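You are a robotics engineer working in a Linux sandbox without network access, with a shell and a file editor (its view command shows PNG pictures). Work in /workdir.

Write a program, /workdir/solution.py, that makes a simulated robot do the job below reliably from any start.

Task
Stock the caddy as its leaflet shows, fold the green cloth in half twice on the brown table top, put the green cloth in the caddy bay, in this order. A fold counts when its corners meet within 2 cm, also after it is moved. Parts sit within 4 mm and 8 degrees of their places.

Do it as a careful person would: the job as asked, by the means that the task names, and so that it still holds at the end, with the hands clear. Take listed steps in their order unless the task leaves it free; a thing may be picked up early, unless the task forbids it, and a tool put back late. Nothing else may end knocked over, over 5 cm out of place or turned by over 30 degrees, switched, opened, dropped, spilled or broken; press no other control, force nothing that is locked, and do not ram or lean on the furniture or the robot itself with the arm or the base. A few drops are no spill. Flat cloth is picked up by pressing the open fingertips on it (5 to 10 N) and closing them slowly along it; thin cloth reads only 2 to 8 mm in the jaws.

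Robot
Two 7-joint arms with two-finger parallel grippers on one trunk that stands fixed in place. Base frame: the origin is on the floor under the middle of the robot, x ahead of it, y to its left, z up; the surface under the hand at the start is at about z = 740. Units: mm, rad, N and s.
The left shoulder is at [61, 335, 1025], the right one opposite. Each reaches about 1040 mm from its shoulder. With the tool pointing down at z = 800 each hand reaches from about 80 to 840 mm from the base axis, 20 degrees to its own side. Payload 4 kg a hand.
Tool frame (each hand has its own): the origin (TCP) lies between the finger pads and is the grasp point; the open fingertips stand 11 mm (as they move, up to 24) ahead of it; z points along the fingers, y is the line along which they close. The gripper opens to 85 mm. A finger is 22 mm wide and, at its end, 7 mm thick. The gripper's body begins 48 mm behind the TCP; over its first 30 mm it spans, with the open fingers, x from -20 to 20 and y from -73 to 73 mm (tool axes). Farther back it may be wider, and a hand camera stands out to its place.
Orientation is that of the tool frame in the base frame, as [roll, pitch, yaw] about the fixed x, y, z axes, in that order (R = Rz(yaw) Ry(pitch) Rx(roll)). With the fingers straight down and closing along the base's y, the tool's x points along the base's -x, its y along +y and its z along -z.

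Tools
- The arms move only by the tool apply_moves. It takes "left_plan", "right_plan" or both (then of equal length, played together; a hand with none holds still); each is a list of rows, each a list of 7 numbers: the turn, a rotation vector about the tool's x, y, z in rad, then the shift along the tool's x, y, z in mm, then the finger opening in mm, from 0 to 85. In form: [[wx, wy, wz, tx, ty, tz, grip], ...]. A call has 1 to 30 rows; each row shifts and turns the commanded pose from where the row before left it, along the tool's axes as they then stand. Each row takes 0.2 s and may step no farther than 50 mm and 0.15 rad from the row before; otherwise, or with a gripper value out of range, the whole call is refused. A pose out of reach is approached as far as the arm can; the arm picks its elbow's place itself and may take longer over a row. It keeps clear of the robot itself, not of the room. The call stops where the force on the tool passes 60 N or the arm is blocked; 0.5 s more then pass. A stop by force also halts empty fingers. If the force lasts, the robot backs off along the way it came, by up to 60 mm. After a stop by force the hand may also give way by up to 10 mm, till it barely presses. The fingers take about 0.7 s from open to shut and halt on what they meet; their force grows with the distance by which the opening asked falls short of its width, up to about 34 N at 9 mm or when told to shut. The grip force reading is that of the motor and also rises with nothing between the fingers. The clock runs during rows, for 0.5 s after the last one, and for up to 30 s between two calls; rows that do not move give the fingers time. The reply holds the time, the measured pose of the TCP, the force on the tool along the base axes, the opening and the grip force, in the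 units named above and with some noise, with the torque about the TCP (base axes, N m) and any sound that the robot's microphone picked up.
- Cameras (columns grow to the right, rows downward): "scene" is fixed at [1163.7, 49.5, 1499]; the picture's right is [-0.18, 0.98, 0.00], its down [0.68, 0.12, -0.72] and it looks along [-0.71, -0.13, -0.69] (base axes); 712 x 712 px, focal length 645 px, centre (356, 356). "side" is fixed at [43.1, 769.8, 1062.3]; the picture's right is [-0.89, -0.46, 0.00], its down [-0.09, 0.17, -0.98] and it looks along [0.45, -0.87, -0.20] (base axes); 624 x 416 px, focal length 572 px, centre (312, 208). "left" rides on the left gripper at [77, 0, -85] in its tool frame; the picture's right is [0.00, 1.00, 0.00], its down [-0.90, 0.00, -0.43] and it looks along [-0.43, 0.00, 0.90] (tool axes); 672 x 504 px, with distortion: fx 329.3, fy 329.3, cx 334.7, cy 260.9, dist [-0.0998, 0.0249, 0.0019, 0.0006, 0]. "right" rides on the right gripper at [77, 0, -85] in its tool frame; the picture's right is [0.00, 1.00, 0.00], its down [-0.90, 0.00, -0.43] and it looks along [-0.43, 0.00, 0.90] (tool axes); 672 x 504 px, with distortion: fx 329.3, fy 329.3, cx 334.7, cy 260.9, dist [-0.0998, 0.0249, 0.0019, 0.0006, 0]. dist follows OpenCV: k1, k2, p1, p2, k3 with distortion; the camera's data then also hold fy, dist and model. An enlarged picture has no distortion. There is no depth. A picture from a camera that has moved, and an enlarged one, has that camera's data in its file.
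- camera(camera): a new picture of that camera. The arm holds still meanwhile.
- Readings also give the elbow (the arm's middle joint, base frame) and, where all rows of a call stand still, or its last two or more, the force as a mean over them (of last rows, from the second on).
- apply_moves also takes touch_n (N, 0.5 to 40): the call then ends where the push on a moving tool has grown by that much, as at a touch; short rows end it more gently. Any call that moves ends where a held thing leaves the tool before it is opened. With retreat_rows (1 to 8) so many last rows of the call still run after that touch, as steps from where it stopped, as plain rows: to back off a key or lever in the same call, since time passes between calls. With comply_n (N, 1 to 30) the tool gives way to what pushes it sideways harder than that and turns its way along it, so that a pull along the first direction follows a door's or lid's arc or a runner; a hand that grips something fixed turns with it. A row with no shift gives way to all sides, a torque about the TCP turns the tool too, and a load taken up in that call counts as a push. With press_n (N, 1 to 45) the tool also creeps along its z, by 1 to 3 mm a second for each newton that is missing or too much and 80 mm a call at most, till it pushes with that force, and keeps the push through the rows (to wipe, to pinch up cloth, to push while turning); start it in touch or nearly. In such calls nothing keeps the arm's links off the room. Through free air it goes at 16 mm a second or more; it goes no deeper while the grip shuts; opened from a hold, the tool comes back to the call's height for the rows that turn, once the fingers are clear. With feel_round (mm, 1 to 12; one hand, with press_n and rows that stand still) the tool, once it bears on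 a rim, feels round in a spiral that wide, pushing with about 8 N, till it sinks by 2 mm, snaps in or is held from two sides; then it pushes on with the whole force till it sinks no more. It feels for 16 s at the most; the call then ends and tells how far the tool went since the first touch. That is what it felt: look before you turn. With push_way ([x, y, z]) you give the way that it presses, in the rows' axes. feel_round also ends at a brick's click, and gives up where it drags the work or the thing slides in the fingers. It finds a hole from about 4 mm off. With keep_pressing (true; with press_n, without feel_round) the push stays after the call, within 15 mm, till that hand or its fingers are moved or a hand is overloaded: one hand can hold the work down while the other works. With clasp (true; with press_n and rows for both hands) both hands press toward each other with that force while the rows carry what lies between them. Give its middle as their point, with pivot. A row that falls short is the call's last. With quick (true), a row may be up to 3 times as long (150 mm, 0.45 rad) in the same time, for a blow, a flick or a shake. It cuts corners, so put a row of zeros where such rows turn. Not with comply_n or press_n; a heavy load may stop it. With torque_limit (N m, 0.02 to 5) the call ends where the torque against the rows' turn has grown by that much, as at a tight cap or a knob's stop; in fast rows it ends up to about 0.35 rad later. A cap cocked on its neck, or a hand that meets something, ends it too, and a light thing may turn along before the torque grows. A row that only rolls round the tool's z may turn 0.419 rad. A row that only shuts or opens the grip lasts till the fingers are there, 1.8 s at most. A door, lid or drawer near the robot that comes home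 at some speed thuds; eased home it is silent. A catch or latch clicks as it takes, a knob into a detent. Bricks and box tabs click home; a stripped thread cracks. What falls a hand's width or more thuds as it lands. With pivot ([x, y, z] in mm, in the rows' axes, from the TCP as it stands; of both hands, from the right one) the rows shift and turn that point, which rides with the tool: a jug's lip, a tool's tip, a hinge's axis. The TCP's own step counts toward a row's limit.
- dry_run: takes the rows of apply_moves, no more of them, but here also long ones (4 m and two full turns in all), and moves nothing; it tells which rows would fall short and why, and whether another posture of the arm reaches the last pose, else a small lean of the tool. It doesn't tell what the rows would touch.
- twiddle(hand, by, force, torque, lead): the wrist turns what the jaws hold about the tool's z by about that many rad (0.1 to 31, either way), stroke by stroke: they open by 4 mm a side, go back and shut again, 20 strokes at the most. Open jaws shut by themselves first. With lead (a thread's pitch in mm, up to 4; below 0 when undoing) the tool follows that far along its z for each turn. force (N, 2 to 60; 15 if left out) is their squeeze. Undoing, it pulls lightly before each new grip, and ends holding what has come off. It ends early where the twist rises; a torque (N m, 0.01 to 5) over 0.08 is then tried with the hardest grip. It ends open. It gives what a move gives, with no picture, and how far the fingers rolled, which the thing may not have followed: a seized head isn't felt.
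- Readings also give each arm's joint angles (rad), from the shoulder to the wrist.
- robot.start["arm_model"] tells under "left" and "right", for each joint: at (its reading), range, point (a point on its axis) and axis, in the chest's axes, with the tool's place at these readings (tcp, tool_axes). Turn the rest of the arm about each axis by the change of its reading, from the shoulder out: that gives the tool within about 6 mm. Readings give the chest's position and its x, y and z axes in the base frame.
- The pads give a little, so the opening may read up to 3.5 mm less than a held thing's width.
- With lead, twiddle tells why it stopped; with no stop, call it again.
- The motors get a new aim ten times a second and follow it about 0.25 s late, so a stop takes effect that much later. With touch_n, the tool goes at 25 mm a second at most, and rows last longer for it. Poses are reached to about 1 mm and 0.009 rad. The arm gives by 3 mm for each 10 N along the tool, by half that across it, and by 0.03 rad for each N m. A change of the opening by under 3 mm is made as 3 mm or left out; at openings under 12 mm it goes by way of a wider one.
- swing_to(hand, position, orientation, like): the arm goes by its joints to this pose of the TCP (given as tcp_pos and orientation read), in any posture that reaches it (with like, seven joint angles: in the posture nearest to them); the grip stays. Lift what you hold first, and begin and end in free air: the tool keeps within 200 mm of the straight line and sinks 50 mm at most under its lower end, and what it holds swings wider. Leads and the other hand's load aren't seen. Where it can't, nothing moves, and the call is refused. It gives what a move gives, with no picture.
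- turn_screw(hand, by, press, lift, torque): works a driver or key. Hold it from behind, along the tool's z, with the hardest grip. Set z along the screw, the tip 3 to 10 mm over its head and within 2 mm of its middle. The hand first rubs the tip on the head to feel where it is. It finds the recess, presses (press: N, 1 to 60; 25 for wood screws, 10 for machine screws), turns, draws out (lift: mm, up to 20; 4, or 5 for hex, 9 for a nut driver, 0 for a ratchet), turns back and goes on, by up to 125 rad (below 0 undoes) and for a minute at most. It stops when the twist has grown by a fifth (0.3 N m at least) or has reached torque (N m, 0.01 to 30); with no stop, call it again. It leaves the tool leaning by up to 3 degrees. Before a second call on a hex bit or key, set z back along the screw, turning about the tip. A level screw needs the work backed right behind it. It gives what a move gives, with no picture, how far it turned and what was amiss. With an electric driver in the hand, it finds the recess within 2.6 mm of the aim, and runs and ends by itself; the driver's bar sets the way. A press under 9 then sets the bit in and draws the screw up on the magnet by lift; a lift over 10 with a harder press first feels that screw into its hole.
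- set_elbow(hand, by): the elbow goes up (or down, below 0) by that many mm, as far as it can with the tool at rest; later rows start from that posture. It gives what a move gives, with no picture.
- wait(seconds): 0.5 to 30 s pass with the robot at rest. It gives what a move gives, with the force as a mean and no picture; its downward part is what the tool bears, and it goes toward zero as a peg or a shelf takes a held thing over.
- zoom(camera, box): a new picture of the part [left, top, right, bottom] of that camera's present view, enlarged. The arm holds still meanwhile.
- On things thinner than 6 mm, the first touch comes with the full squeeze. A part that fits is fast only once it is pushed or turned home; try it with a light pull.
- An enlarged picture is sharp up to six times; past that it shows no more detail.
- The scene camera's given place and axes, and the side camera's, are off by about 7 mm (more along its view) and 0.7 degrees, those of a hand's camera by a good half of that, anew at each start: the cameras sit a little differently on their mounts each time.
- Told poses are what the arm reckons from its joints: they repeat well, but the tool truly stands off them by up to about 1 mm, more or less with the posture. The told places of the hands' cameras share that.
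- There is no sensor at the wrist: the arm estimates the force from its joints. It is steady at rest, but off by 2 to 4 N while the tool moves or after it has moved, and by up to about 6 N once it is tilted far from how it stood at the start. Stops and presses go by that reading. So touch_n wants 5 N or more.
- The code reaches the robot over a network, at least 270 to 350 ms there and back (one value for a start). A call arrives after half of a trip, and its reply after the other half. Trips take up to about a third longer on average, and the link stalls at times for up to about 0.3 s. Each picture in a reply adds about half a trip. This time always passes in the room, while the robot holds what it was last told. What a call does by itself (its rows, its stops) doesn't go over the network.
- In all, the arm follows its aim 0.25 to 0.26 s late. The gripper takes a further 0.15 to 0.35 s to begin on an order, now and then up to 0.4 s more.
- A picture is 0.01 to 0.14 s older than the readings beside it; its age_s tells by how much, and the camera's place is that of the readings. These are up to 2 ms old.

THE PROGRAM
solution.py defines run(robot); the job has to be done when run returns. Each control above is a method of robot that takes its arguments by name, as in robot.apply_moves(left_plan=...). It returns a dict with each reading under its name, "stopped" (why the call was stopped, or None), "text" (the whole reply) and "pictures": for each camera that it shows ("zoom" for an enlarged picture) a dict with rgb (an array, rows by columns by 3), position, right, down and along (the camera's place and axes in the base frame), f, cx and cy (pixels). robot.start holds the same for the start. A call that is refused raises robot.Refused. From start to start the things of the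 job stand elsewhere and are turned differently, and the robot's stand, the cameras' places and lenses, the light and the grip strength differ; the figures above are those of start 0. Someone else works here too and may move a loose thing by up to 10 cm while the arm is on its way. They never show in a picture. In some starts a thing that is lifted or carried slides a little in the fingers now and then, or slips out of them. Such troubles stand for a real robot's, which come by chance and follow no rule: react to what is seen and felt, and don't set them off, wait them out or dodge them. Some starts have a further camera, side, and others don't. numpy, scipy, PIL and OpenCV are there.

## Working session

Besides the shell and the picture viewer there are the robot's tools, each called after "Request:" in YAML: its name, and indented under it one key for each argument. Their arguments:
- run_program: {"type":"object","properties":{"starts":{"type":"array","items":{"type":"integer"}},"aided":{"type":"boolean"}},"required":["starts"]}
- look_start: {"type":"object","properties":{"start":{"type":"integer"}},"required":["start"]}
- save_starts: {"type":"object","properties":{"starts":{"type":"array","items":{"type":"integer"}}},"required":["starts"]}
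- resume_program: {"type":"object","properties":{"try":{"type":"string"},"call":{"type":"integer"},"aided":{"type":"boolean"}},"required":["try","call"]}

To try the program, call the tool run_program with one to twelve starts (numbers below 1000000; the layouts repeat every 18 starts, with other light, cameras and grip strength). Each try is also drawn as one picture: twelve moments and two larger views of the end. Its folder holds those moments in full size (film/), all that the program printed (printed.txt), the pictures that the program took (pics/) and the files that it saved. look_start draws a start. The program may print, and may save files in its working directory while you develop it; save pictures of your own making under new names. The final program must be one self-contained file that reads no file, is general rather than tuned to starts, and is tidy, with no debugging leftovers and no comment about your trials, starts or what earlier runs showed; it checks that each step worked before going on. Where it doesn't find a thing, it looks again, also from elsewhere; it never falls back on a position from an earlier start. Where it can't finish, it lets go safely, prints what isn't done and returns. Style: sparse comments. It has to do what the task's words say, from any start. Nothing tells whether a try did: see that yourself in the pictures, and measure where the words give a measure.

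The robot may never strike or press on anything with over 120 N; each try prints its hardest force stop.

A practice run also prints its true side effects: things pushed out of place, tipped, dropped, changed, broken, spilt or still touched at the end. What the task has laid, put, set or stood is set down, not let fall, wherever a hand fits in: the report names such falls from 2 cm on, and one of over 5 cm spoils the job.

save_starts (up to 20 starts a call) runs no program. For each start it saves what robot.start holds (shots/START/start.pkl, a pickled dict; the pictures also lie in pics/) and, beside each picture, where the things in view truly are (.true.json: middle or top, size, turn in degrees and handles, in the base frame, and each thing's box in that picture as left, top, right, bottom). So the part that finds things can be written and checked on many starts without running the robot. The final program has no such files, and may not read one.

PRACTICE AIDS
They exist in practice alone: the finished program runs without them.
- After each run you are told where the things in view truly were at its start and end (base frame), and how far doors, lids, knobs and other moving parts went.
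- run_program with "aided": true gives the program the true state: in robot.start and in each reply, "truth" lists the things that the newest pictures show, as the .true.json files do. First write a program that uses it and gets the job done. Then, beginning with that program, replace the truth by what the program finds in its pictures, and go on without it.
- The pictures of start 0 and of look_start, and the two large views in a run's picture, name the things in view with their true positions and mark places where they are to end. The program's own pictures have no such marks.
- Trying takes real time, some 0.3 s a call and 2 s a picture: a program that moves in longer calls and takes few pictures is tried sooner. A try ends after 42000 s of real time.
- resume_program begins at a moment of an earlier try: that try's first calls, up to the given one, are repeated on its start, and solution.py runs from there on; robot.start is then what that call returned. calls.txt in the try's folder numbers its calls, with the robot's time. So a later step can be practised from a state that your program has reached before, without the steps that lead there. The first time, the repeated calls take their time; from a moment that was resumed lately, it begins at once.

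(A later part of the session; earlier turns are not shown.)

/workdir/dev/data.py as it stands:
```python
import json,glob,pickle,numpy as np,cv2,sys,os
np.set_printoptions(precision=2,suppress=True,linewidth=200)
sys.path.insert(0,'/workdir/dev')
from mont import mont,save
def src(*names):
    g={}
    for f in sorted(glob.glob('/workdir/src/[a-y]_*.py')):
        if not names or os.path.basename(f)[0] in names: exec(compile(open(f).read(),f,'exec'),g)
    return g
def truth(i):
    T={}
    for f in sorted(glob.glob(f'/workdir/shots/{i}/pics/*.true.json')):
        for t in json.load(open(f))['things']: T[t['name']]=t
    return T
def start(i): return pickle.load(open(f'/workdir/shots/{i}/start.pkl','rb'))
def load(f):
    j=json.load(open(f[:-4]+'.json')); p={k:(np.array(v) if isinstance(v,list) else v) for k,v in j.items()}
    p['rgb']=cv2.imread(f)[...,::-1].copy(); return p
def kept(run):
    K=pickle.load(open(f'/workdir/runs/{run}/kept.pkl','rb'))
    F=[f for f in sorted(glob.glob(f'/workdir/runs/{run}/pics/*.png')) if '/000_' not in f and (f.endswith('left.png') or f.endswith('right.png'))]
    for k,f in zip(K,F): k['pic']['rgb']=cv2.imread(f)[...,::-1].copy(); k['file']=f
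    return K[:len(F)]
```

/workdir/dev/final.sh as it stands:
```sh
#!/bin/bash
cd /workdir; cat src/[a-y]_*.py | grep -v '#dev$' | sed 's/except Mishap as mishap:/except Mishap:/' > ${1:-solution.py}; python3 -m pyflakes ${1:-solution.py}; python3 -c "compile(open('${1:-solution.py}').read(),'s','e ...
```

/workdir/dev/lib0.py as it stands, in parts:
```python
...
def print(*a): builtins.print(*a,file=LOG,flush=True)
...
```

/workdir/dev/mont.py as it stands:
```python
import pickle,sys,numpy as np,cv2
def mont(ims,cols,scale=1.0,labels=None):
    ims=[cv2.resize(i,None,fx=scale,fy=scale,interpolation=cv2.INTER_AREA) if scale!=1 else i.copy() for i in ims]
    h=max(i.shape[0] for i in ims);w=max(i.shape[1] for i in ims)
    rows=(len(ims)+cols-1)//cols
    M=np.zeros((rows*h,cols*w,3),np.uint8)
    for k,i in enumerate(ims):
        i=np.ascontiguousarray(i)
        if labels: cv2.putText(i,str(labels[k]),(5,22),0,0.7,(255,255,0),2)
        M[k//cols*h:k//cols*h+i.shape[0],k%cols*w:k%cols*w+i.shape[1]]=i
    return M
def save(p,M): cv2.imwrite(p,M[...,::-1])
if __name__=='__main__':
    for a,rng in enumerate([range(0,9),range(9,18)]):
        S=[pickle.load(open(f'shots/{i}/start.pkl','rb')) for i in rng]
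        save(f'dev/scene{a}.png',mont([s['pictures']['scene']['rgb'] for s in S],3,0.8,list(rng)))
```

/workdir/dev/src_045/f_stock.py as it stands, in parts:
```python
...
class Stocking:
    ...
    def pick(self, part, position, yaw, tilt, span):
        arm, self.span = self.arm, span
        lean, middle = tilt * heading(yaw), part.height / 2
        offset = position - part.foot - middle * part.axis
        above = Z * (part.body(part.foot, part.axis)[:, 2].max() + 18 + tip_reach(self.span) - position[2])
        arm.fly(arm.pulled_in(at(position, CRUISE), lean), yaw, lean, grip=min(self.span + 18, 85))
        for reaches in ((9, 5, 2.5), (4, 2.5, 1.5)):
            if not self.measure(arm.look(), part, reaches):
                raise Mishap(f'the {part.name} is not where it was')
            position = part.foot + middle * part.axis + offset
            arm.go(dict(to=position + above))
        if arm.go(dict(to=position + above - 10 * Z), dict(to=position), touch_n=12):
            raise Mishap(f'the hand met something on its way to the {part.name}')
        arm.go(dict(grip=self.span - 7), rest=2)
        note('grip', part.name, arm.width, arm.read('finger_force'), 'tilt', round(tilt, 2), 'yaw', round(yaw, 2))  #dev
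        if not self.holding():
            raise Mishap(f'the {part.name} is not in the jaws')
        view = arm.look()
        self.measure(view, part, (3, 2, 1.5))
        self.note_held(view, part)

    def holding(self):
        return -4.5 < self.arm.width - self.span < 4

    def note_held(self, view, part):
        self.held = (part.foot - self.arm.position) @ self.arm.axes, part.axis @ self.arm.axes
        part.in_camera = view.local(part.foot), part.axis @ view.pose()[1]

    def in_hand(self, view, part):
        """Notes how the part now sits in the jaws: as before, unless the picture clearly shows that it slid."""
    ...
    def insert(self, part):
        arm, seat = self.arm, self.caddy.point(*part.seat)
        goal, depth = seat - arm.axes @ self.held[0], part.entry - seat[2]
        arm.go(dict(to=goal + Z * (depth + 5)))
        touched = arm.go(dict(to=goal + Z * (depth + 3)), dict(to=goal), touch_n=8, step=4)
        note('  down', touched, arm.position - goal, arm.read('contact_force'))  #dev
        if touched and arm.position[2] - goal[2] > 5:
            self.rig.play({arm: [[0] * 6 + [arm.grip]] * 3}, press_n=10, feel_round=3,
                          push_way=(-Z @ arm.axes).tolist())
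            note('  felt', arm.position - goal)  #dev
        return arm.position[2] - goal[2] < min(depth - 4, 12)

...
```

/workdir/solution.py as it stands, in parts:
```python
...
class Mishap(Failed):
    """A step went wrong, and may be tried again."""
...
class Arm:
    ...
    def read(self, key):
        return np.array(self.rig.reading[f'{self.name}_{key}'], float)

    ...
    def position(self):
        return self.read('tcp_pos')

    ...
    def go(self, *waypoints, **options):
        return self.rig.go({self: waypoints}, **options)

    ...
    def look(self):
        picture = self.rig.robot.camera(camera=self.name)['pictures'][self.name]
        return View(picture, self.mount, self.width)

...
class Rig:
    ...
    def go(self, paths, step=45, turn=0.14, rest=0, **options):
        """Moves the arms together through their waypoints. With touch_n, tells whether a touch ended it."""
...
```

View /workdir/dev/a.png

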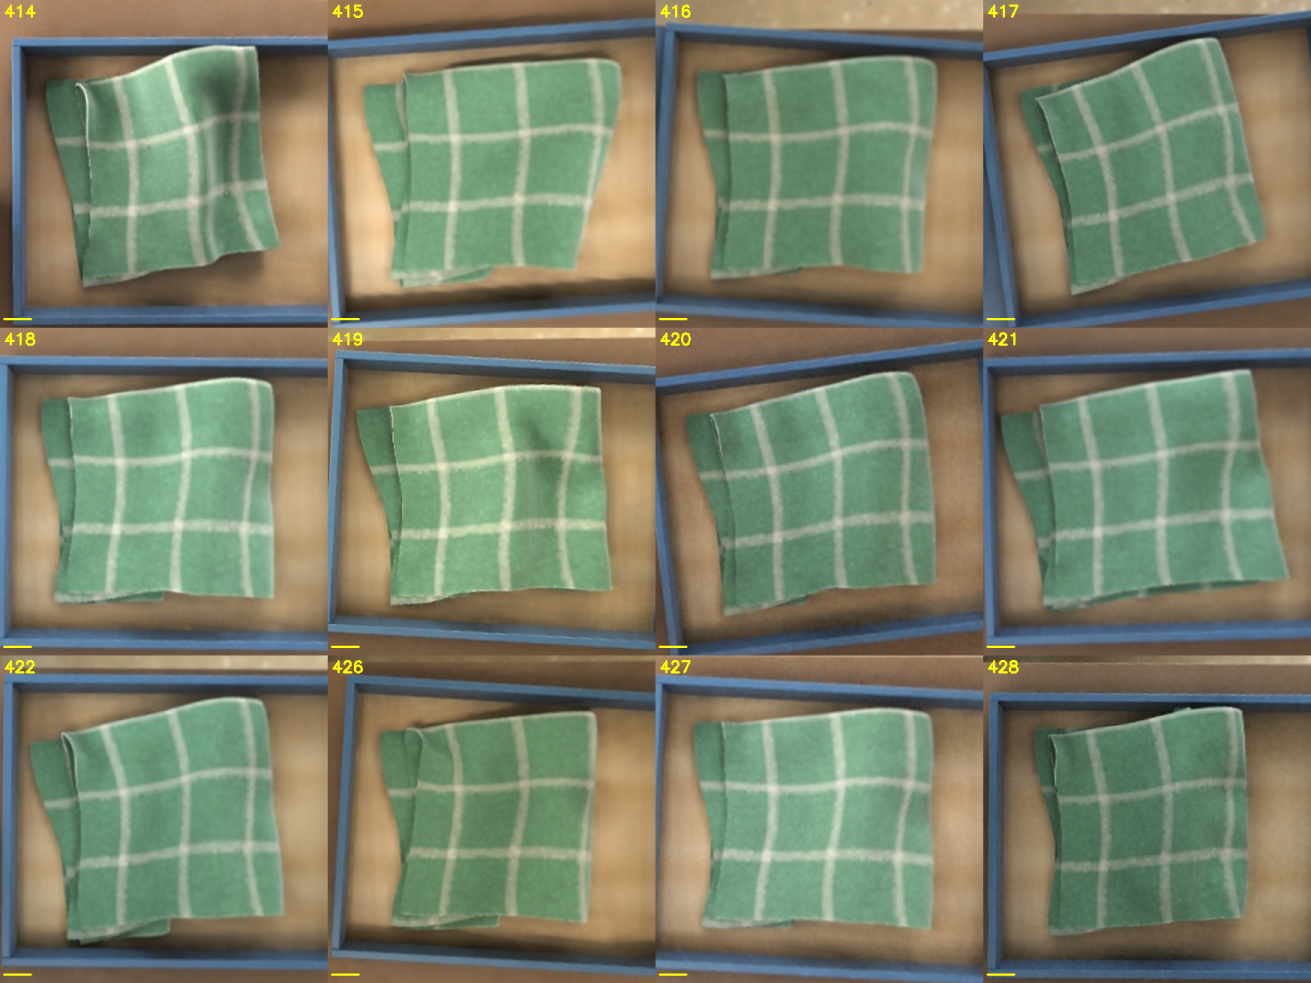

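View /workdir/runs/045_start421/film.png

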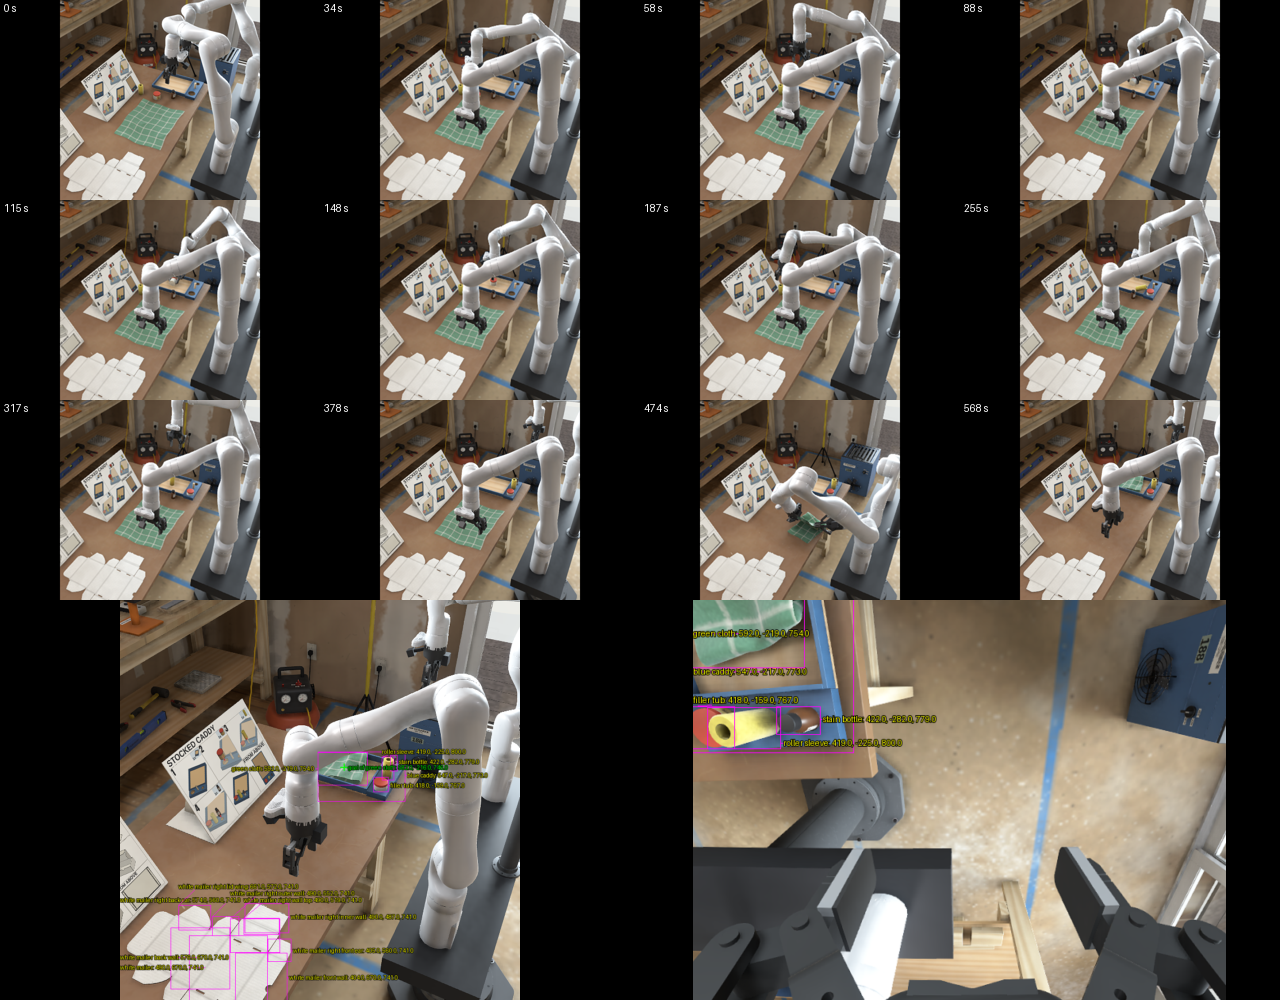

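```bash
cd /workdir; cat > dev/t72.py <<'E'
import sys; sys.path.insert(0,'dev')
from data import *
r=sys.argv[1]; lo,hi=int(sys.argv[2]),int(sys.argv[3])
F=[f for f in sorted(glob.glob(f'runs/{r}/pics/*right.png')) if lo<=int(os.path.basename(f)[:3])<=hi and load(f)['position'][2]<1045]
print(len(F))
save('dev/a.png',mont([cv2.resize(load(f)['rgb'],(224,168),interpolation=cv2.INTER_AREA) for f in F],7,1,[os.path.basename(f)[:3] for f in F]))
E
python3 dev/t72.py 045_start421 10 200; for s in 415 422; do ls runs/045_start$s/pics/*.png | xargs -n1 basename | sed 's/.png//' | tr '\n' ' '; echo; done
```

```text
31
000_left 000_right 000_scene 000_side 006_right 009_right 011_right 014_right 016_right 021_right 024_right 030_right 032_right 035_right 040_right 042_right 049_right 051_right 054_right 059_right 061_right 068_right 070_scene 071_side 073_left 076_left 079_left 089_left 092_left 094_left 098_left 099_right 116_left 118_left 122_right 144_left 146_left 155_left 159_right 168_right 175_right 
000_left 000_right 000_scene 000_side 006_right 009_right 011_right 014_right 016_right 021_right 026_right 029_right 031_right 034_right 036_right 041_right 044_right 050_right 052_right 054_right 060_right 062_right 069_right 071_right 074_right 079_right 081_right 087_right 090_scene 091_side 093_left 096_left 098_left 102_left 103_right 119_left 121_left 124_right 147_left 149_left 158_left 161_right 171_right 178_right 
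```

View /workdir/dev/a.png

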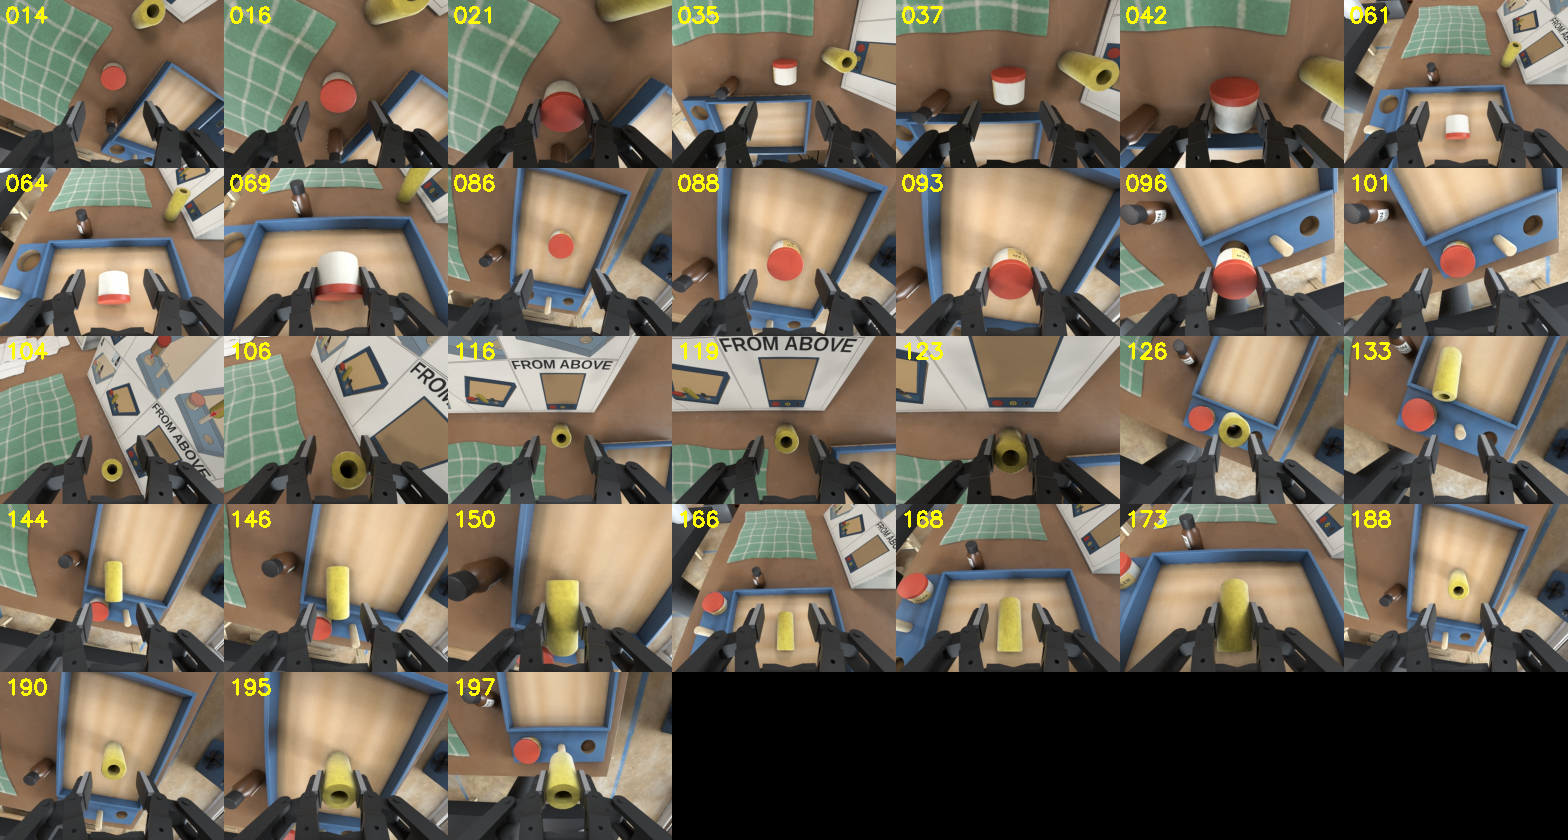

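```bash
cd /workdir; python3 - <<'E'
import sys; sys.path.insert(0,'dev')
from data import *
r='runs/045_start421/pics/'
F=[r+f'{n}_right.png' for n in ('104','106','123','126','133','197')]
for f in F: p=load(f); print(f[-13:],p['position'],p['along'])
save('dev/a.png',mont([cv2.resize(load(f)['rgb'],(504,378),interpolation=cv2.INTER_AREA) for f in F],3,1,[os.path.basename(f)[:3] for f in F]))
E
ls runs/045_start421/pics/1[0-4]*.png | xargs -n1 basename | tr '\n' ' '; sed -n 80,112p runs/045_start421/calls.txt | tr '\n' ';'
```

```text
104_right.png [ 730.1  -42.1 1007. ] [ 0.19  0.45 -0.88]
106_right.png [720.5 -29.1 927.1] [ 0.19  0.45 -0.88]
123_right.png [783.5 -23.4 913.6] [-0.14  0.   -0.99]
126_right.png [ 455.2 -213.2  997.6] [-0.13 -0.06 -0.99]
133_right.png [ 453.5 -207.5  945.8] [-0.13 -0.06 -0.99]
197_right.png [ 497.4 -222.6  976.9] [-0.43 -0.01 -0.9 ]
101_right.png 104_right.png 106_right.png 109_right.png 112_right.png 114_right.png 116_right.png 119_right.png 123_right.png 126_right.png 133_right.png 136_right.png 139_right.png 141_right.png 144_right.png 146_right.png 80 162.4 s camera;81 166.6 s apply_moves;82 167.0 s camera;83 168.5 s apply_moves;84 168.8 s camera;85 170.1 s apply_moves;86 173.2 s apply_moves;87 173.5 s camera;88 177.4 s apply_moves;89 177.7 s camera;90 181.4 s apply_moves;91 181.8 s camera;92 186.6 s apply_moves;93 186.9 s camera;94 188.9 s apply_moves;95 189.2 s camera;96 190.5 s apply_moves;97 193.1 s apply_moves;98 196.4 s apply_moves;99 196.7 s camera;100 202.1 s apply_moves;101 202.4 s camera;102 204.4 s apply_moves;103 206.1 s apply_moves;104 228.1 s apply_moves;105 229.9 s apply_moves;106 231.3 s apply_moves;107 231.6 s camera;108 233.0 s apply_moves;109 236.2 s apply_moves;110 236.5 s camera;111 240.2 s apply_moves;112 240.6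 s camera;
```

View /workdir/dev/a.png

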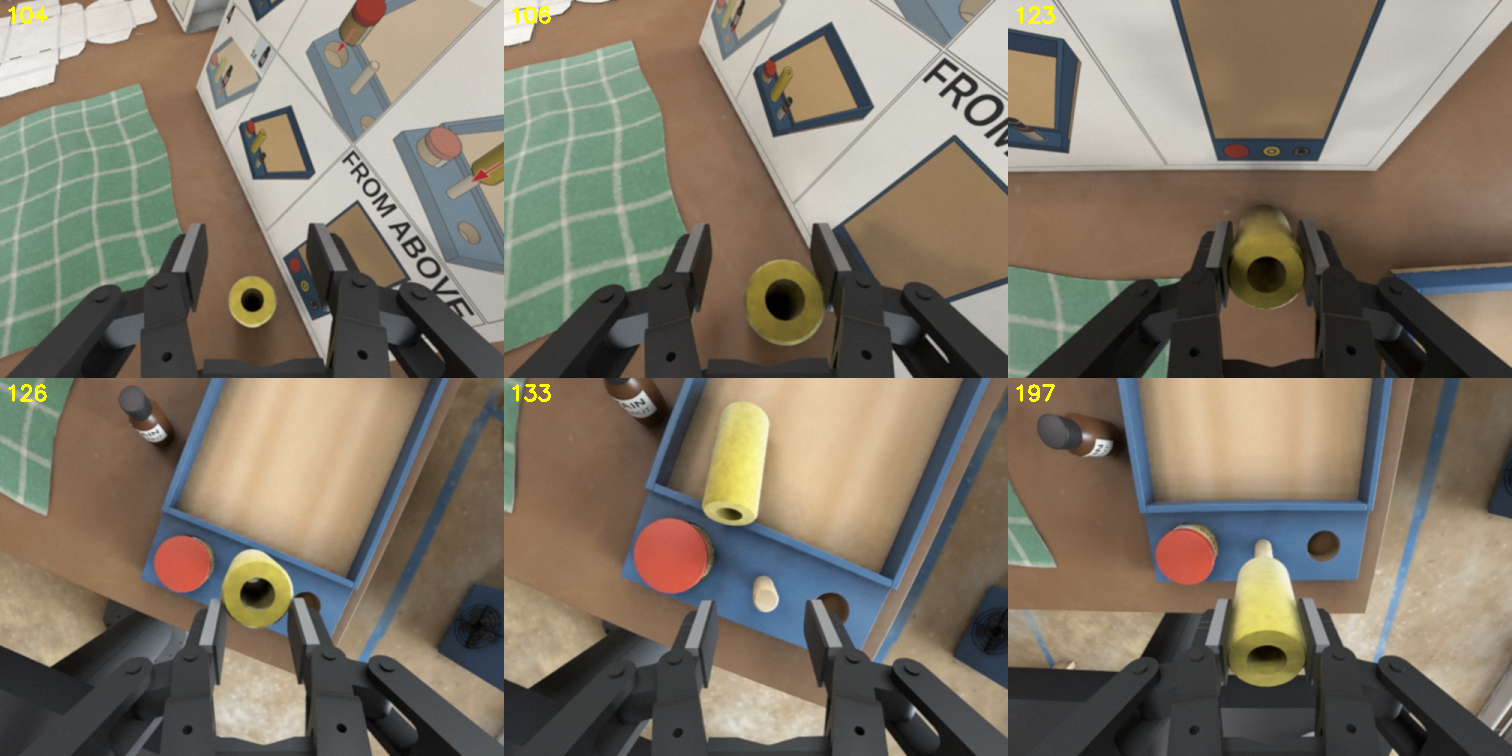

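```bash
cd /workdir; python3 - <<'E'
f='src/f_stock.py'; s=open(f).read()
def rep(a,b):
    global s
    assert s.count(a)==1,a
    s=s.replace(a,b)
rep("""        if not self.holding():
            raise Mishap(f'the {part.name} is not in the jaws')
        view = arm.look()
""","""        self.check_held(part)
        view = arm.look()
""")
rep("""        return -4.5 < self.arm.width - self.span < 4

""","""        return -4.5 < self.arm.width - self.span < 4

    def check_held(self, part):
        if not self.holding():
            raise Mishap(f'the {part.name} is not in the jaws')

""")
rep("""        if not self.holding():
            raise Mishap(f'the {part.name} slipped')
""","""        self.check_held(part)
""")
rep("""        arm.go(dict(to=goal + Z * (depth + 5)))
""","""        arm.go(dict(to=goal + Z * (depth + 5)))
        self.check_held(part)
""")
rep("""        if touched and arm.position[2] - goal[2] > 5:
""","""        self.check_held(part)
        if touched and arm.position[2] - goal[2] > 5:
""")
open(f,'w').write(s)
E
dev/final.sh 2>/dev/null; python3 dev/lint.py solution.py; awk 'length>120' solution.py; diff dev/final_045.py solution.py; cp solution.py dev/final_046.py; rm -rf dev/src_046; cp -r src dev/src_046; md5sum solution.py
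```

```text
1524 solution.py
unused def run
1048,1049c1048
<         if not self.holding():
<             raise Mishap(f'the {part.name} is not in the jaws')
---
>         self.check_held(part)
1056a1056,1059
>     def check_held(self, part):
>         if not self.holding():
>             raise Mishap(f'the {part.name} is not in the jaws')
> 
1063,1064c1066
<         if not self.holding():
<             raise Mishap(f'the {part.name} slipped')
---
>         self.check_held(part)
1134a1137
>         self.check_held(part)
1135a1139
>         self.check_held(part)
f206bdc1e1dbd3d6ab91f5550e13e761  solution.py
```

Request:
run_program:
  starts: [421,423,424,425,429,430,431,432,433,434,435,437]

```text
start 421: the program ran to its end; ended at 321 s after 147 calls; force stops 0; side effects: none; picture: runs/046_start421/film.png
truly, at the start (base frame, mm): blue caddy middle [538.0, -224.0, 773.0], turned -89.0 degrees; filler tub middle [614.0, -35.0, 761.0], turned -85.0 degrees; roller sleeve middle [734.0, -25.0, 778.0], turned 23.0 degrees; stain bottle middle [514.0, -86.0, 773.0], turned -84.0 degrees; green cloth middle [544.0, 197.0, 741.0], its own corners [[389.0, 3.0, 741.0], [694.0, 13.0, 741.0], [690.0, 377.0, 741.0], [386.0, 368.0, 741.0]], 100% lying open; brown table top top [680.0, 325.0, 740.0], turned -90.0 degrees; caddy bay top [573.0, -223.0, 746.0], turned -89.0 degrees
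truly, at the end (base frame, mm): blue caddy middle [538.0, -224.0, 773.0], turned -89.0 degrees; filler tub middle [409.0, -166.0, 767.0], turned -92.0 degrees; roller sleeve middle [409.0, -234.0, 800.0], turned 46.0 degrees; stain bottle middle [412.0, -290.0, 779.0], turned -5.0 degrees; green cloth middle [579.0, -229.0, 753.0], its own corners [[656.0, -146.0, 750.0], [648.0, -152.0, 752.0], [655.0, -145.0, 747.0], [649.0, -145.0, 749.0]], 27% lying open; brown table top top [680.0, 325.0, 740.0], turned -90.0 degrees; caddy bay top [573.0, -223.0, 746.0], turned -89.0 degrees; white mailer right front ear middle [405.0, 560.0, 741.0], turned to -0.0 degrees (shut 90.0, open 0.0); white mailer right inner wall middle [490.0, 487.0, 741.0], turned to 0.0 degrees (shut 90.0, open 0.0); white mailer right wall top middle [490.0, 519.0, 741.0], turned to 0.0 degrees (shut 90.0, open 0.0); white mailer right outer wall middle [490.0, 552.0, 741.0], turned to -0.0 degrees (shut 90.0, open 0.0); white mailer front wall middle [404.0, 670.0, 741.0], turned to 0.0 degrees (shut 90.0, open 0.0); white mailer right back ear middle [574.0, 560.0, 741.0], turned to 0.0 degrees (shut 90.0, open 0.0); white mailer middle [490.0, 670.0, 741.0], turned -90.0 degrees; white mailer back wall middle [576.0, 670.0, 741.0], turned to -0.0 degrees (shut 90.0, open 0.0); white mailer right lid wing middle [661.0, 572.0, 741.0], turned to 0.0 degrees (shut 90.0, open 0.0)
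truly, parts that move: white mailer right front ear turns from 90 (shut) to 0 (open) degrees: -0 at the start, -0 to -0 on the way, -0 at the end; white mailer right inner wall turns from 90 (shut) to 0 (open) degrees: 0 at the start, 0 to 0 on the way, 0 at the end; white mailer right wall top turns from 90 (shut) to 0 (open) degrees: 0 at the start, 0 to 0 on the way, 0 at the end; white mailer right outer wall turns from 90 (shut) to 0 (open) degrees: -0 at the start, -0 to -0 on the way, -0 at the end; white mailer front wall turns from 90 (shut) to 0 (open) degrees: 0 at the start, 0 to 0 on the way, 0 at the end; white mailer right back ear turns from 90 (shut) to 0 (open) degrees: 0 at the start, 0 to 0 on the way, 0 at the end; white mailer back wall turns from 90 (shut) to 0 (open) degrees: -0 at the start, -0 to -0 on the way, -0 at the end; white mailer right lid wing turns from 90 (shut) to 0 (open) degrees: 0 at the start, 0 to 0 on the way, 0 at the end

start 423: the program ran to its end; ended at 297 s after 131 calls; force stops 0; side effects: none; picture: runs/046_start423/film.png
truly, at the start (base frame, mm): blue caddy middle [604.0, -321.0, 773.0], turned -92.0 degrees; filler tub middle [782.0, -122.0, 761.0], turned 38.0 degrees; roller sleeve middle [479.0, -118.0, 778.0], turned 3.0 degrees; stain bottle middle [594.0, -117.0, 773.0], turned 131.0 degrees; green cloth middle [594.0, 123.0, 741.0], its own corners [[485.0, -100.0, 741.0], [780.0, -24.0, 741.0], [697.0, 331.0, 741.0], [402.0, 255.0, 741.0]], 100% lying open; brown table top top [730.0, 225.0, 740.0], turned -90.0 degrees; caddy bay top [639.0, -322.0, 746.0], turned -92.0 degrees
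truly, at the end (base frame, mm): blue caddy middle [604.0, -321.0, 773.0], turned -92.0 degrees; filler tub middle [479.0, -257.0, 767.0], turned -8.0 degrees; roller sleeve middle [475.0, -323.0, 800.0], turned -28.0 degrees; stain bottle middle [474.0, -379.0, 779.0], turned -155.0 degrees; green cloth middle [653.0, -331.0, 757.0], its own corners [[727.0, -249.0, 749.0], [720.0, -256.0, 752.0], [726.0, -251.0, 747.0], [720.0, -253.0, 749.0]], 22% lying open; brown table top top [730.0, 225.0, 740.0], turned -90.0 degrees; caddy bay top [639.0, -322.0, 746.0], turned -92.0 degrees; white mailer right front ear middle [455.0, 460.0, 741.0], turned to -0.0 degrees (shut 90.0, open 0.0); white mailer front wall middle [454.0, 570.0, 741.0], turned to 0.0 degrees (shut 90.0, open 0.0); white mailer right outer wall middle [540.0, 452.0, 741.0], turned to -0.0 degrees (shut 90.0, open 0.0); white mailer right wall top middle [540.0, 419.0, 741.0], turned to 0.0 degrees (shut 90.0, open 0.0); white mailer middle [540.0, 570.0, 741.0], turned -90.0 degrees; white mailer right inner wall middle [540.0, 387.0, 741.0], turned to 0.0 degrees (shut 90.0, open 0.0); white mailer left front ear middle [455.0, 680.0, 741.0], turned to -0.0 degrees (shut 90.0, open 0.0); white mailer right back ear middle [624.0, 460.0, 741.0], turned to 0.0 degrees (shut 90.0, open 0.0); white mailer back wall middle [626.0, 570.0, 741.0], turned to -0.0 degrees (shut 90.0, open 0.0)
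truly, parts that move: white mailer right front ear turns from 90 (shut) to 0 (open) degrees: -0 at the start, -0 to -0 on the way, -0 at the end; white mailer front wall turns from 90 (shut) to 0 (open) degrees: 0 at the start, 0 to 0 on the way, 0 at the end; white mailer right outer wall turns from 90 (shut) to 0 (open) degrees: -0 at the start, -0 to -0 on the way, -0 at the end; white mailer right wall top turns from 90 (shut) to 0 (open) degrees: 0 at the start, 0 to 0 on the way, 0 at the end; white mailer right inner wall turns from 90 (shut) to 0 (open) degrees: 0 at the start, 0 to 0 on the way, 0 at the end; white mailer left front ear turns from 90 (shut) to 0 (open) degrees: -0 at the start, -0 to -0 on the way, -0 at the end; white mailer right back ear turns from 90 (shut) to 0 (open) degrees: 0 at the start, 0 to 0 on the way, 0 at the end; white mailer back wall turns from 90 (shut) to 0 (open) degrees: -0 at the start, -0 to -0 on the way, -0 at the end

start 424: the program ran to its end; ended at 306 s after 142 calls; force stops 0; side effects: none; picture: runs/046_start424/film.png
truly, at the start (base frame, mm): blue caddy middle [553.0, -318.0, 773.0], turned -89.0 degrees; filler tub middle [372.0, -129.0, 761.0], turned 5.0 degrees; roller sleeve middle [582.0, -113.0, 778.0], turned -75.0 degrees; stain bottle middle [433.0, -138.0, 773.0], turned -106.0 degrees; green cloth middle [544.0, 156.0, 741.0], its own corners [[371.0, -24.0, 741.0], [676.0, -41.0, 741.0], [705.0, 323.0, 741.0], [400.0, 340.0, 741.0]], 100% lying open; brown table top top [680.0, 225.0, 740.0], turned -90.0 degrees; caddy bay top [588.0, -318.0, 746.0], turned -89.0 degrees; white mailer right inner wall middle [490.0, 387.0, 741.0], turned to 0.0 degrees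 (shut 90.0, open 0.0); white mailer right wall top middle [490.0, 419.0, 741.0], turned to 0.0 degrees (shut 90.0, open 0.0); white mailer right outer wall middle [490.0, 452.0, 741.0], turned to -0.0 degrees (shut 90.0, open 0.0); white mailer right back ear middle [574.0, 460.0, 741.0], turned to 0.0 degrees (shut 90.0, open 0.0); white mailer right front ear middle [405.0, 460.0, 741.0], turned to -0.0 degrees (shut 90.0, open 0.0); white mailer right lid wing middle [661.0, 472.0, 741.0], turned to 0.0 degrees (shut 90.0, open 0.0)
truly, at the end (base frame, mm): blue caddy middle [552.0, -319.0, 773.0], turned -88.0 degrees; filler tub middle [424.0, -262.0, 767.0], turned -108.0 degrees; roller sleeve middle [424.0, -329.0, 800.0], turned -104.0 degrees; stain bottle middle [427.0, -385.0, 779.0], turned -44.0 degrees; green cloth middle [592.0, -322.0, 754.0], its own corners [[669.0, -240.0, 750.0], [662.0, -247.0, 752.0], [667.0, -241.0, 747.0], [662.0, -242.0, 749.0]], 25% lying open; brown table top top [680.0, 225.0, 740.0], turned -90.0 degrees; caddy bay top [587.0, -318.0, 746.0], turned -88.0 degrees; white mailer right front ear middle [405.0, 460.0, 741.0], turned to -0.0 degrees (shut 90.0, open 0.0); white mailer front wall middle [404.0, 570.0, 741.0], turned to 0.0 degrees (shut 90.0, open 0.0); white mailer right outer wall middle [490.0, 452.0, 741.0], turned to -0.0 degrees (shut 90.0, open 0.0); white mailer right wall top middle [490.0, 419.0, 741.0], turned to 0.0 degrees (shut 90.0, open 0.0); white mailer middle [490.0, 570.0, 741.0], turned -90.0 degrees; white mailer right inner wall middle [490.0, 387.0, 741.0], turned to 0.0 degrees (shut 90.0, open 0.0); white mailer right back ear middle [574.0, 460.0, 741.0], turned to 0.0 degrees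 (shut 90.0, open 0.0); white mailer left front ear middle [405.0, 680.0, 741.0], turned to -0.0 degrees (shut 90.0, open 0.0); white mailer back wall middle [576.0, 570.0, 741.0], turned to -0.0 degrees (shut 90.0, open 0.0)
truly, parts that move: white mailer right inner wall turns from 90 (shut) to 0 (open) degrees: 0 at the start, 0 to 0 on the way, 0 at the end; white mailer right wall top turns from 90 (shut) to 0 (open) degrees: 0 at the start, 0 to 0 on the way, 0 at the end; white mailer right outer wall turns from 90 (shut) to 0 (open) degrees: -0 at the start, -0 to -0 on the way, -0 at the end; white mailer right back ear turns from 90 (shut) to 0 (open) degrees: 0 at the start, 0 to 0 on the way, 0 at the end; white mailer right front ear turns from 90 (shut) to 0 (open) degrees: -0 at the start, -0 to -0 on the way, -0 at the end; white mailer right lid wing turns from 90 (shut) to 0 (open) degrees: 0 at the start, 0 to 0 on the way, 0 at the end; white mailer front wall turns from 90 (shut) to 0 (open) degrees: 0 at the start, 0 to 0 on the way, 0 at the end; white mailer left front ear turns from 90 (shut) to 0 (open) degrees: -0 at the start, -0 to -0 on the way, -0 at the end

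start 425: the program ran to its end; ended at 291 s after 131 calls; force stops 0; side effects: none; picture: runs/046_start425/film.png
truly, at the start (base frame, mm): blue caddy middle [550.0, -361.0, 773.0], turned -89.0 degrees; filler tub middle [467.0, -206.0, 761.0], turned -88.0 degrees; roller sleeve middle [606.0, -198.0, 778.0], turned -101.0 degrees; stain bottle middle [399.0, -214.0, 773.0], turned 140.0 degrees; green cloth middle [550.0, 95.0, 741.0], its own corners [[423.0, -119.0, 741.0], [724.0, -67.0, 741.0], [670.0, 294.0, 741.0], [369.0, 242.0, 741.0]], 100% lying open; brown table top top [680.0, 175.0, 740.0], turned -90.0 degrees; caddy bay top [585.0, -360.0, 746.0], turned -89.0 degrees; white mailer right inner wall middle [490.0, 337.0, 741.0], turned to 0.0 degrees (shut 90.0, open 0.0)
truly, at the end (base frame, mm): blue caddy middle [550.0, -361.0, 773.0], turned -89.0 degrees; filler tub middle [422.0, -303.0, 767.0], turned -132.0 degrees; roller sleeve middle [423.0, -370.0, 800.0], turned -114.0 degrees; stain bottle middle [424.0, -427.0, 779.0], turned 164.0 degrees; green cloth middle [600.0, -368.0, 756.0], its own corners [[669.0, -282.0, 749.0], [661.0, -290.0, 752.0], [667.0, -281.0, 747.0], [663.0, -283.0, 749.0]], 24% lying open; brown table top top [680.0, 175.0, 740.0], turned -90.0 degrees; caddy bay top [585.0, -360.0, 746.0], turned -89.0 degrees; white mailer front wall middle [404.0, 520.0, 741.0], turned to 0.0 degrees (shut 90.0, open 0.0); white mailer right front ear middle [405.0, 410.0, 741.0], turned to -0.0 degrees (shut 90.0, open 0.0); white mailer middle [490.0, 520.0, 741.0], turned -90.0 degrees; white mailer right outer wall middle [490.0, 402.0, 741.0], turned to -0.0 degrees (shut 90.0,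 open 0.0); white mailer left front ear middle [405.0, 630.0, 741.0], turned to -0.0 degrees (shut 90.0, open 0.0); white mailer right wall top middle [490.0, 369.0, 741.0], turned to 0.0 degrees (shut 90.0, open 0.0); white mailer right inner wall middle [490.0, 337.0, 741.0], turned to 0.0 degrees (shut 90.0, open 0.0); white mailer left outer wall middle [490.0, 638.0, 741.0], turned to -0.0 degrees (shut 90.0, open 0.0); white mailer back wall middle [576.0, 520.0, 741.0], turned to -0.0 degrees (shut 90.0, open 0.0)
truly, parts that move: white mailer right inner wall turns from 90 (shut) to 0 (open) degrees: 0 at the start, 0 to 0 on the way, 0 at the end; white mailer front wall turns from 90 (shut) to 0 (open) degrees: 0 at the start, 0 to 0 on the way, 0 at the end; white mailer right front ear turns from 90 (shut) to 0 (open) degrees: -0 at the start, -0 to -0 on the way, -0 at the end; white mailer right outer wall turns from 90 (shut) to 0 (open) degrees: -0 at the start, -0 to -0 on the way, -0 at the end; white mailer left front ear turns from 90 (shut) to 0 (open) degrees: -0 at the start, -0 to -0 on the way, -0 at the end; white mailer right wall top turns from 90 (shut) to 0 (open) degrees: 0 at the start, 0 to 0 on the way, 0 at the end; white mailer left outer wall turns from 90 (shut) to 0 (open) degrees: -0 at the start, -0 to -0 on the way, -0 at the end; white mailer back wall turns from 90 (shut) to 0 (open) degrees: -0 at the start, -0 to -0 on the way, -0 at the end

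start 429: the program ran to its end; ended at 336 s after 145 calls; force stops 0; side effects: none; picture: runs/046_start429/film.png
truly, at the start (base frame, mm): blue caddy middle [571.0, -253.0, 773.0], turned 90.0 degrees; filler tub middle [468.0, -81.0, 761.0], turned -104.0 degrees; roller sleeve middle [541.0, -69.0, 778.0], turned 39.0 degrees; stain bottle middle [703.0, -9.0, 774.0], turned -43.0 degrees; green cloth middle [593.0, 180.0, 741.0], its own corners [[430.0, -8.0, 741.0], [734.0, -10.0, 741.0], [745.0, 354.0, 741.0], [442.0, 357.0, 741.0]], 100% lying open; brown table top top [680.0, 275.0, 740.0], turned -90.0 degrees; caddy bay top [536.0, -253.0, 746.0], turned 90.0 degrees; white mailer right inner wall middle [490.0, 437.0, 741.0], turned to 0.0 degrees (shut 90.0, open 0.0); white mailer right wall top middle [490.0, 469.0, 741.0], turned to 0.0 degrees (shut 90.0, open 0.0); white mailer right outer wall middle [490.0, 502.0, 741.0], turned to -0.0 degrees (shut 90.0, open 0.0); white mailer right back ear middle [574.0, 510.0, 741.0], turned to 0.0 degrees (shut 90.0, open 0.0); white mailer right front ear middle [405.0, 510.0, 741.0], turned to -0.0 degrees (shut 90.0, open 0.0)
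truly, at the end (base frame, mm): blue caddy middle [565.0, -259.0, 773.0], turned 91.0 degrees; filler tub middle [693.0, -318.0, 767.0], turned 1.0 degrees; roller sleeve middle [692.0, -252.0, 800.0], turned 167.0 degrees; stain bottle middle [691.0, -196.0, 779.0], turned -160.0 degrees; green cloth middle [537.0, -262.0, 755.0], its own corners [[616.0, -183.0, 749.0], [608.0, -188.0, 752.0], [611.0, -181.0, 747.0], [606.0, -182.0, 749.0]], 24% lying open; caddy bay top [530.0, -259.0, 746.0], turned 91.0 degrees; white mailer right front ear middle [405.0, 510.0, 741.0], turned to -0.0 degrees (shut 90.0, open 0.0); white mailer right wall top middle [490.0, 469.0, 741.0], turned to 0.0 degrees (shut 90.0, open 0.0); white mailer right outer wall middle [490.0, 502.0, 741.0], turned to -0.0 degrees (shut 90.0, open 0.0); white mailer right inner wall middle [490.0, 437.0, 741.0], turned to 0.0 degrees (shut 90.0, open 0.0); white mailer front wall middle [404.0, 620.0, 741.0], turned to 0.0 degrees (shut 90.0, open 0.0); white mailer middle [490.0, 620.0, 741.0], turned -90.0 degrees; white mailer right back ear middle [574.0, 510.0, 741.0], turned to 0.0 degrees (shut 90.0, open 0.0); white mailer back wall middle [576.0, 620.0, 741.0], turned to -0.0 degrees (shut 90.0, open 0.0); white mailer left front ear middle [405.0, 730.0, 741.0], turned to -0.0 degrees (shut 90.0, open 0.0); white mailer left outer wall middle [490.0, 738.0, 741.0], turned to -0.0 degrees (shut 90.0, open 0.0)
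truly, parts that move: white mailer right inner wall turns from 90 (shut) to 0 (open) degrees: 0 at the start, 0 to 0 on the way, 0 at the end; white mailer right wall top turns from 90 (shut) to 0 (open) degrees: 0 at the start, 0 to 0 on the way, 0 at the end; white mailer right outer wall turns from 90 (shut) to 0 (open) degrees: -0 at the start, -0 to -0 on the way, -0 at the end; white mailer right back ear turns from 90 (shut) to 0 (open) degrees: 0 at the start, 0 to 0 on the way, 0 at the end; white mailer right front ear turns from 90 (shut) to 0 (open) degrees: -0 at the start, -0 to -0 on the way, -0 at the end; white mailer front wall turns from 90 (shut) to 0 (open) degrees: 0 at the start, 0 to 0 on the way, 0 at the end; white mailer back wall turns from 90 (shut) to 0 (open) degrees: -0 at the start, -0 to -0 on the way, -0 at the end; white mailer left front ear turns from 90 (shut) to 0 (open) degrees: -0 at the start, -0 to -0 on the way, -0 at the end

start 430: the program ran to its end; ended at 298 s after 134 calls; force stops 0; side effects: none; picture: runs/046_start430/film.png
truly, at the start (base frame, mm): blue caddy middle [568.0, -298.0, 773.0], turned -94.0 degrees; filler tub middle [510.0, -130.0, 761.0], turned 78.0 degrees; roller sleeve middle [750.0, -70.0, 778.0], turned -169.0 degrees; stain bottle middle [730.0, -134.0, 773.0], turned -177.0 degrees; green cloth middle [586.0, 166.0, 741.0], its own corners [[452.0, -43.0, 741.0], [754.0, -1.0, 741.0], [712.0, 361.0, 741.0], [411.0, 318.0, 741.0]], 100% lying open; brown table top top [730.0, 225.0, 740.0], turned -90.0 degrees; caddy bay top [603.0, -301.0, 746.0], turned -94.0 degrees
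truly, at the end (base frame, mm): blue caddy middle [568.0, -298.0, 773.0], turned -94.0 degrees; filler tub middle [444.0, -230.0, 767.0], turned 22.0 degrees; roller sleeve middle [440.0, -296.0, 800.0], turned 24.0 degrees; stain bottle middle [436.0, -352.0, 779.0], turned 104.0 degrees; green cloth middle [617.0, -309.0, 756.0], its own corners [[691.0, -229.0, 750.0], [684.0, -235.0, 752.0], [688.0, -227.0, 747.0], [683.0, -229.0, 749.0]], 24% lying open; brown table top top [730.0, 225.0, 740.0], turned -90.0 degrees; caddy bay top [603.0, -301.0, 746.0], turned -94.0 degrees; white mailer right front ear middle [455.0, 460.0, 741.0], turned to -0.0 degrees (shut 90.0, open 0.0); white mailer front wall middle [454.0, 570.0, 741.0], turned to 0.0 degrees (shut 90.0, open 0.0); white mailer right outer wall middle [540.0, 452.0, 741.0], turned to -0.0 degrees (shut 90.0, open 0.0); white mailer right wall top middle [540.0, 419.0, 741.0], turned to 0.0 degrees (shut 90.0, open 0.0); white mailer middle [540.0, 570.0, 741.0], turned -90.0 degrees; white mailer right inner wall middle [540.0, 387.0, 741.0], turned to 0.0 degrees (shut 90.0, open 0.0); white mailer left front ear middle [455.0, 680.0, 741.0], turned to -0.0 degrees (shut 90.0, open 0.0); white mailer right back ear middle [624.0, 460.0, 741.0], turned to 0.0 degrees (shut 90.0, open 0.0); white mailer back wall middle [626.0, 570.0, 741.0], turned to -0.0 degrees (shut 90.0, open 0.0)
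truly, parts that move: white mailer right front ear turns from 90 (shut) to 0 (open) degrees: -0 at the start, -0 to -0 on the way, -0 at the end; white mailer front wall turns from 90 (shut) to 0 (open) degrees: 0 at the start, 0 to 0 on the way, 0 at the end; white mailer right outer wall turns from 90 (shut) to 0 (open) degrees: -0 at the start, -0 to -0 on the way, -0 at the end; white mailer right wall top turns from 90 (shut) to 0 (open) degrees: 0 at the start, 0 to 0 on the way, 0 at the end; white mailer right inner wall turns from 90 (shut) to 0 (open) degrees: 0 at the start, 0 to 0 on the way, 0 at the end; white mailer right back ear turns from 90 (shut) to 0 (open) degrees: 0 at the start, 0 to 0 on the way, 0 at the end; white mailer back wall turns from 90 (shut) to 0 (open) degrees: -0 at the start, -0 to -0 on the way, -0 at the end; white mailer left outer wall turns from 90 (shut) to 0 (open) degrees: -0 at the start, -0 to -0 on the way, -0 at the end

start 431: the program ran to its end; ended at 286 s after 131 calls; force stops 0; side effects: none; picture: runs/046_start431/film.png
truly, at the start (base frame, mm): blue caddy middle [545.0, -367.0, 773.0], turned -89.0 degrees; filler tub middle [631.0, -197.0, 761.0], turned 122.0 degrees; roller sleeve middle [479.0, -162.0, 778.0], turned -133.0 degrees; stain bottle middle [405.0, -229.0, 773.0], turned -40.0 degrees; green cloth middle [557.0, 68.0, 741.0], its own corners [[380.0, -107.0, 741.0], [684.0, -132.0, 741.0], [722.0, 231.0, 741.0], [418.0, 255.0, 741.0]], 100% lying open; brown table top top [680.0, 175.0, 740.0], turned -90.0 degrees; caddy bay top [580.0, -367.0, 746.0], turned -89.0 degrees; leaflet middle [858.0, -118.0, 873.0], turned -96.0 degrees
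truly, at the end (base frame, mm): blue caddy middle [545.0, -367.0, 773.0], turned -89.0 degrees; filler tub middle [417.0, -310.0, 767.0], turned 84.0 degrees; roller sleeve middle [418.0, -375.0, 800.0], turned -162.0 degrees; stain bottle middle [418.0, -432.0, 779.0], turned -24.0 degrees; green cloth middle [595.0, -375.0, 756.0], its own corners [[665.0, -289.0, 750.0], [659.0, -298.0, 752.0], [665.0, -294.0, 747.0], [659.0, -294.0, 749.0]], 23% lying open; brown table top top [680.0, 175.0, 740.0], turned -90.0 degrees; caddy bay top [580.0, -367.0, 746.0], turned -89.0 degrees; white mailer front wall middle [404.0, 520.0, 741.0], turned to 0.0 degrees (shut 90.0, open 0.0); white mailer right front ear middle [405.0, 410.0, 741.0], turned to -0.0 degrees (shut 90.0, open 0.0); white mailer middle [490.0, 520.0, 741.0], turned -90.0 degrees; white mailer right outer wall middle [490.0, 402.0, 741.0], turned to -0.0 degrees (shut 90.0, open 0.0); white mailer right wall top middle [490.0, 369.0, 741.0], turned to 0.0 degrees (shut 90.0, open 0.0); white mailer right inner wall middle [490.0, 337.0, 741.0], turned to 0.0 degrees (shut 90.0, open 0.0); white mailer back wall middle [576.0, 520.0, 741.0], turned to -0.0 degrees (shut 90.0, open 0.0); white mailer right back ear middle [575.0, 410.0, 741.0], turned to 0.0 degrees (shut 90.0, open 0.0); white mailer lid middle [660.0, 520.0, 741.0], turned to -0.0 degrees (shut 90.0, open 0.0)
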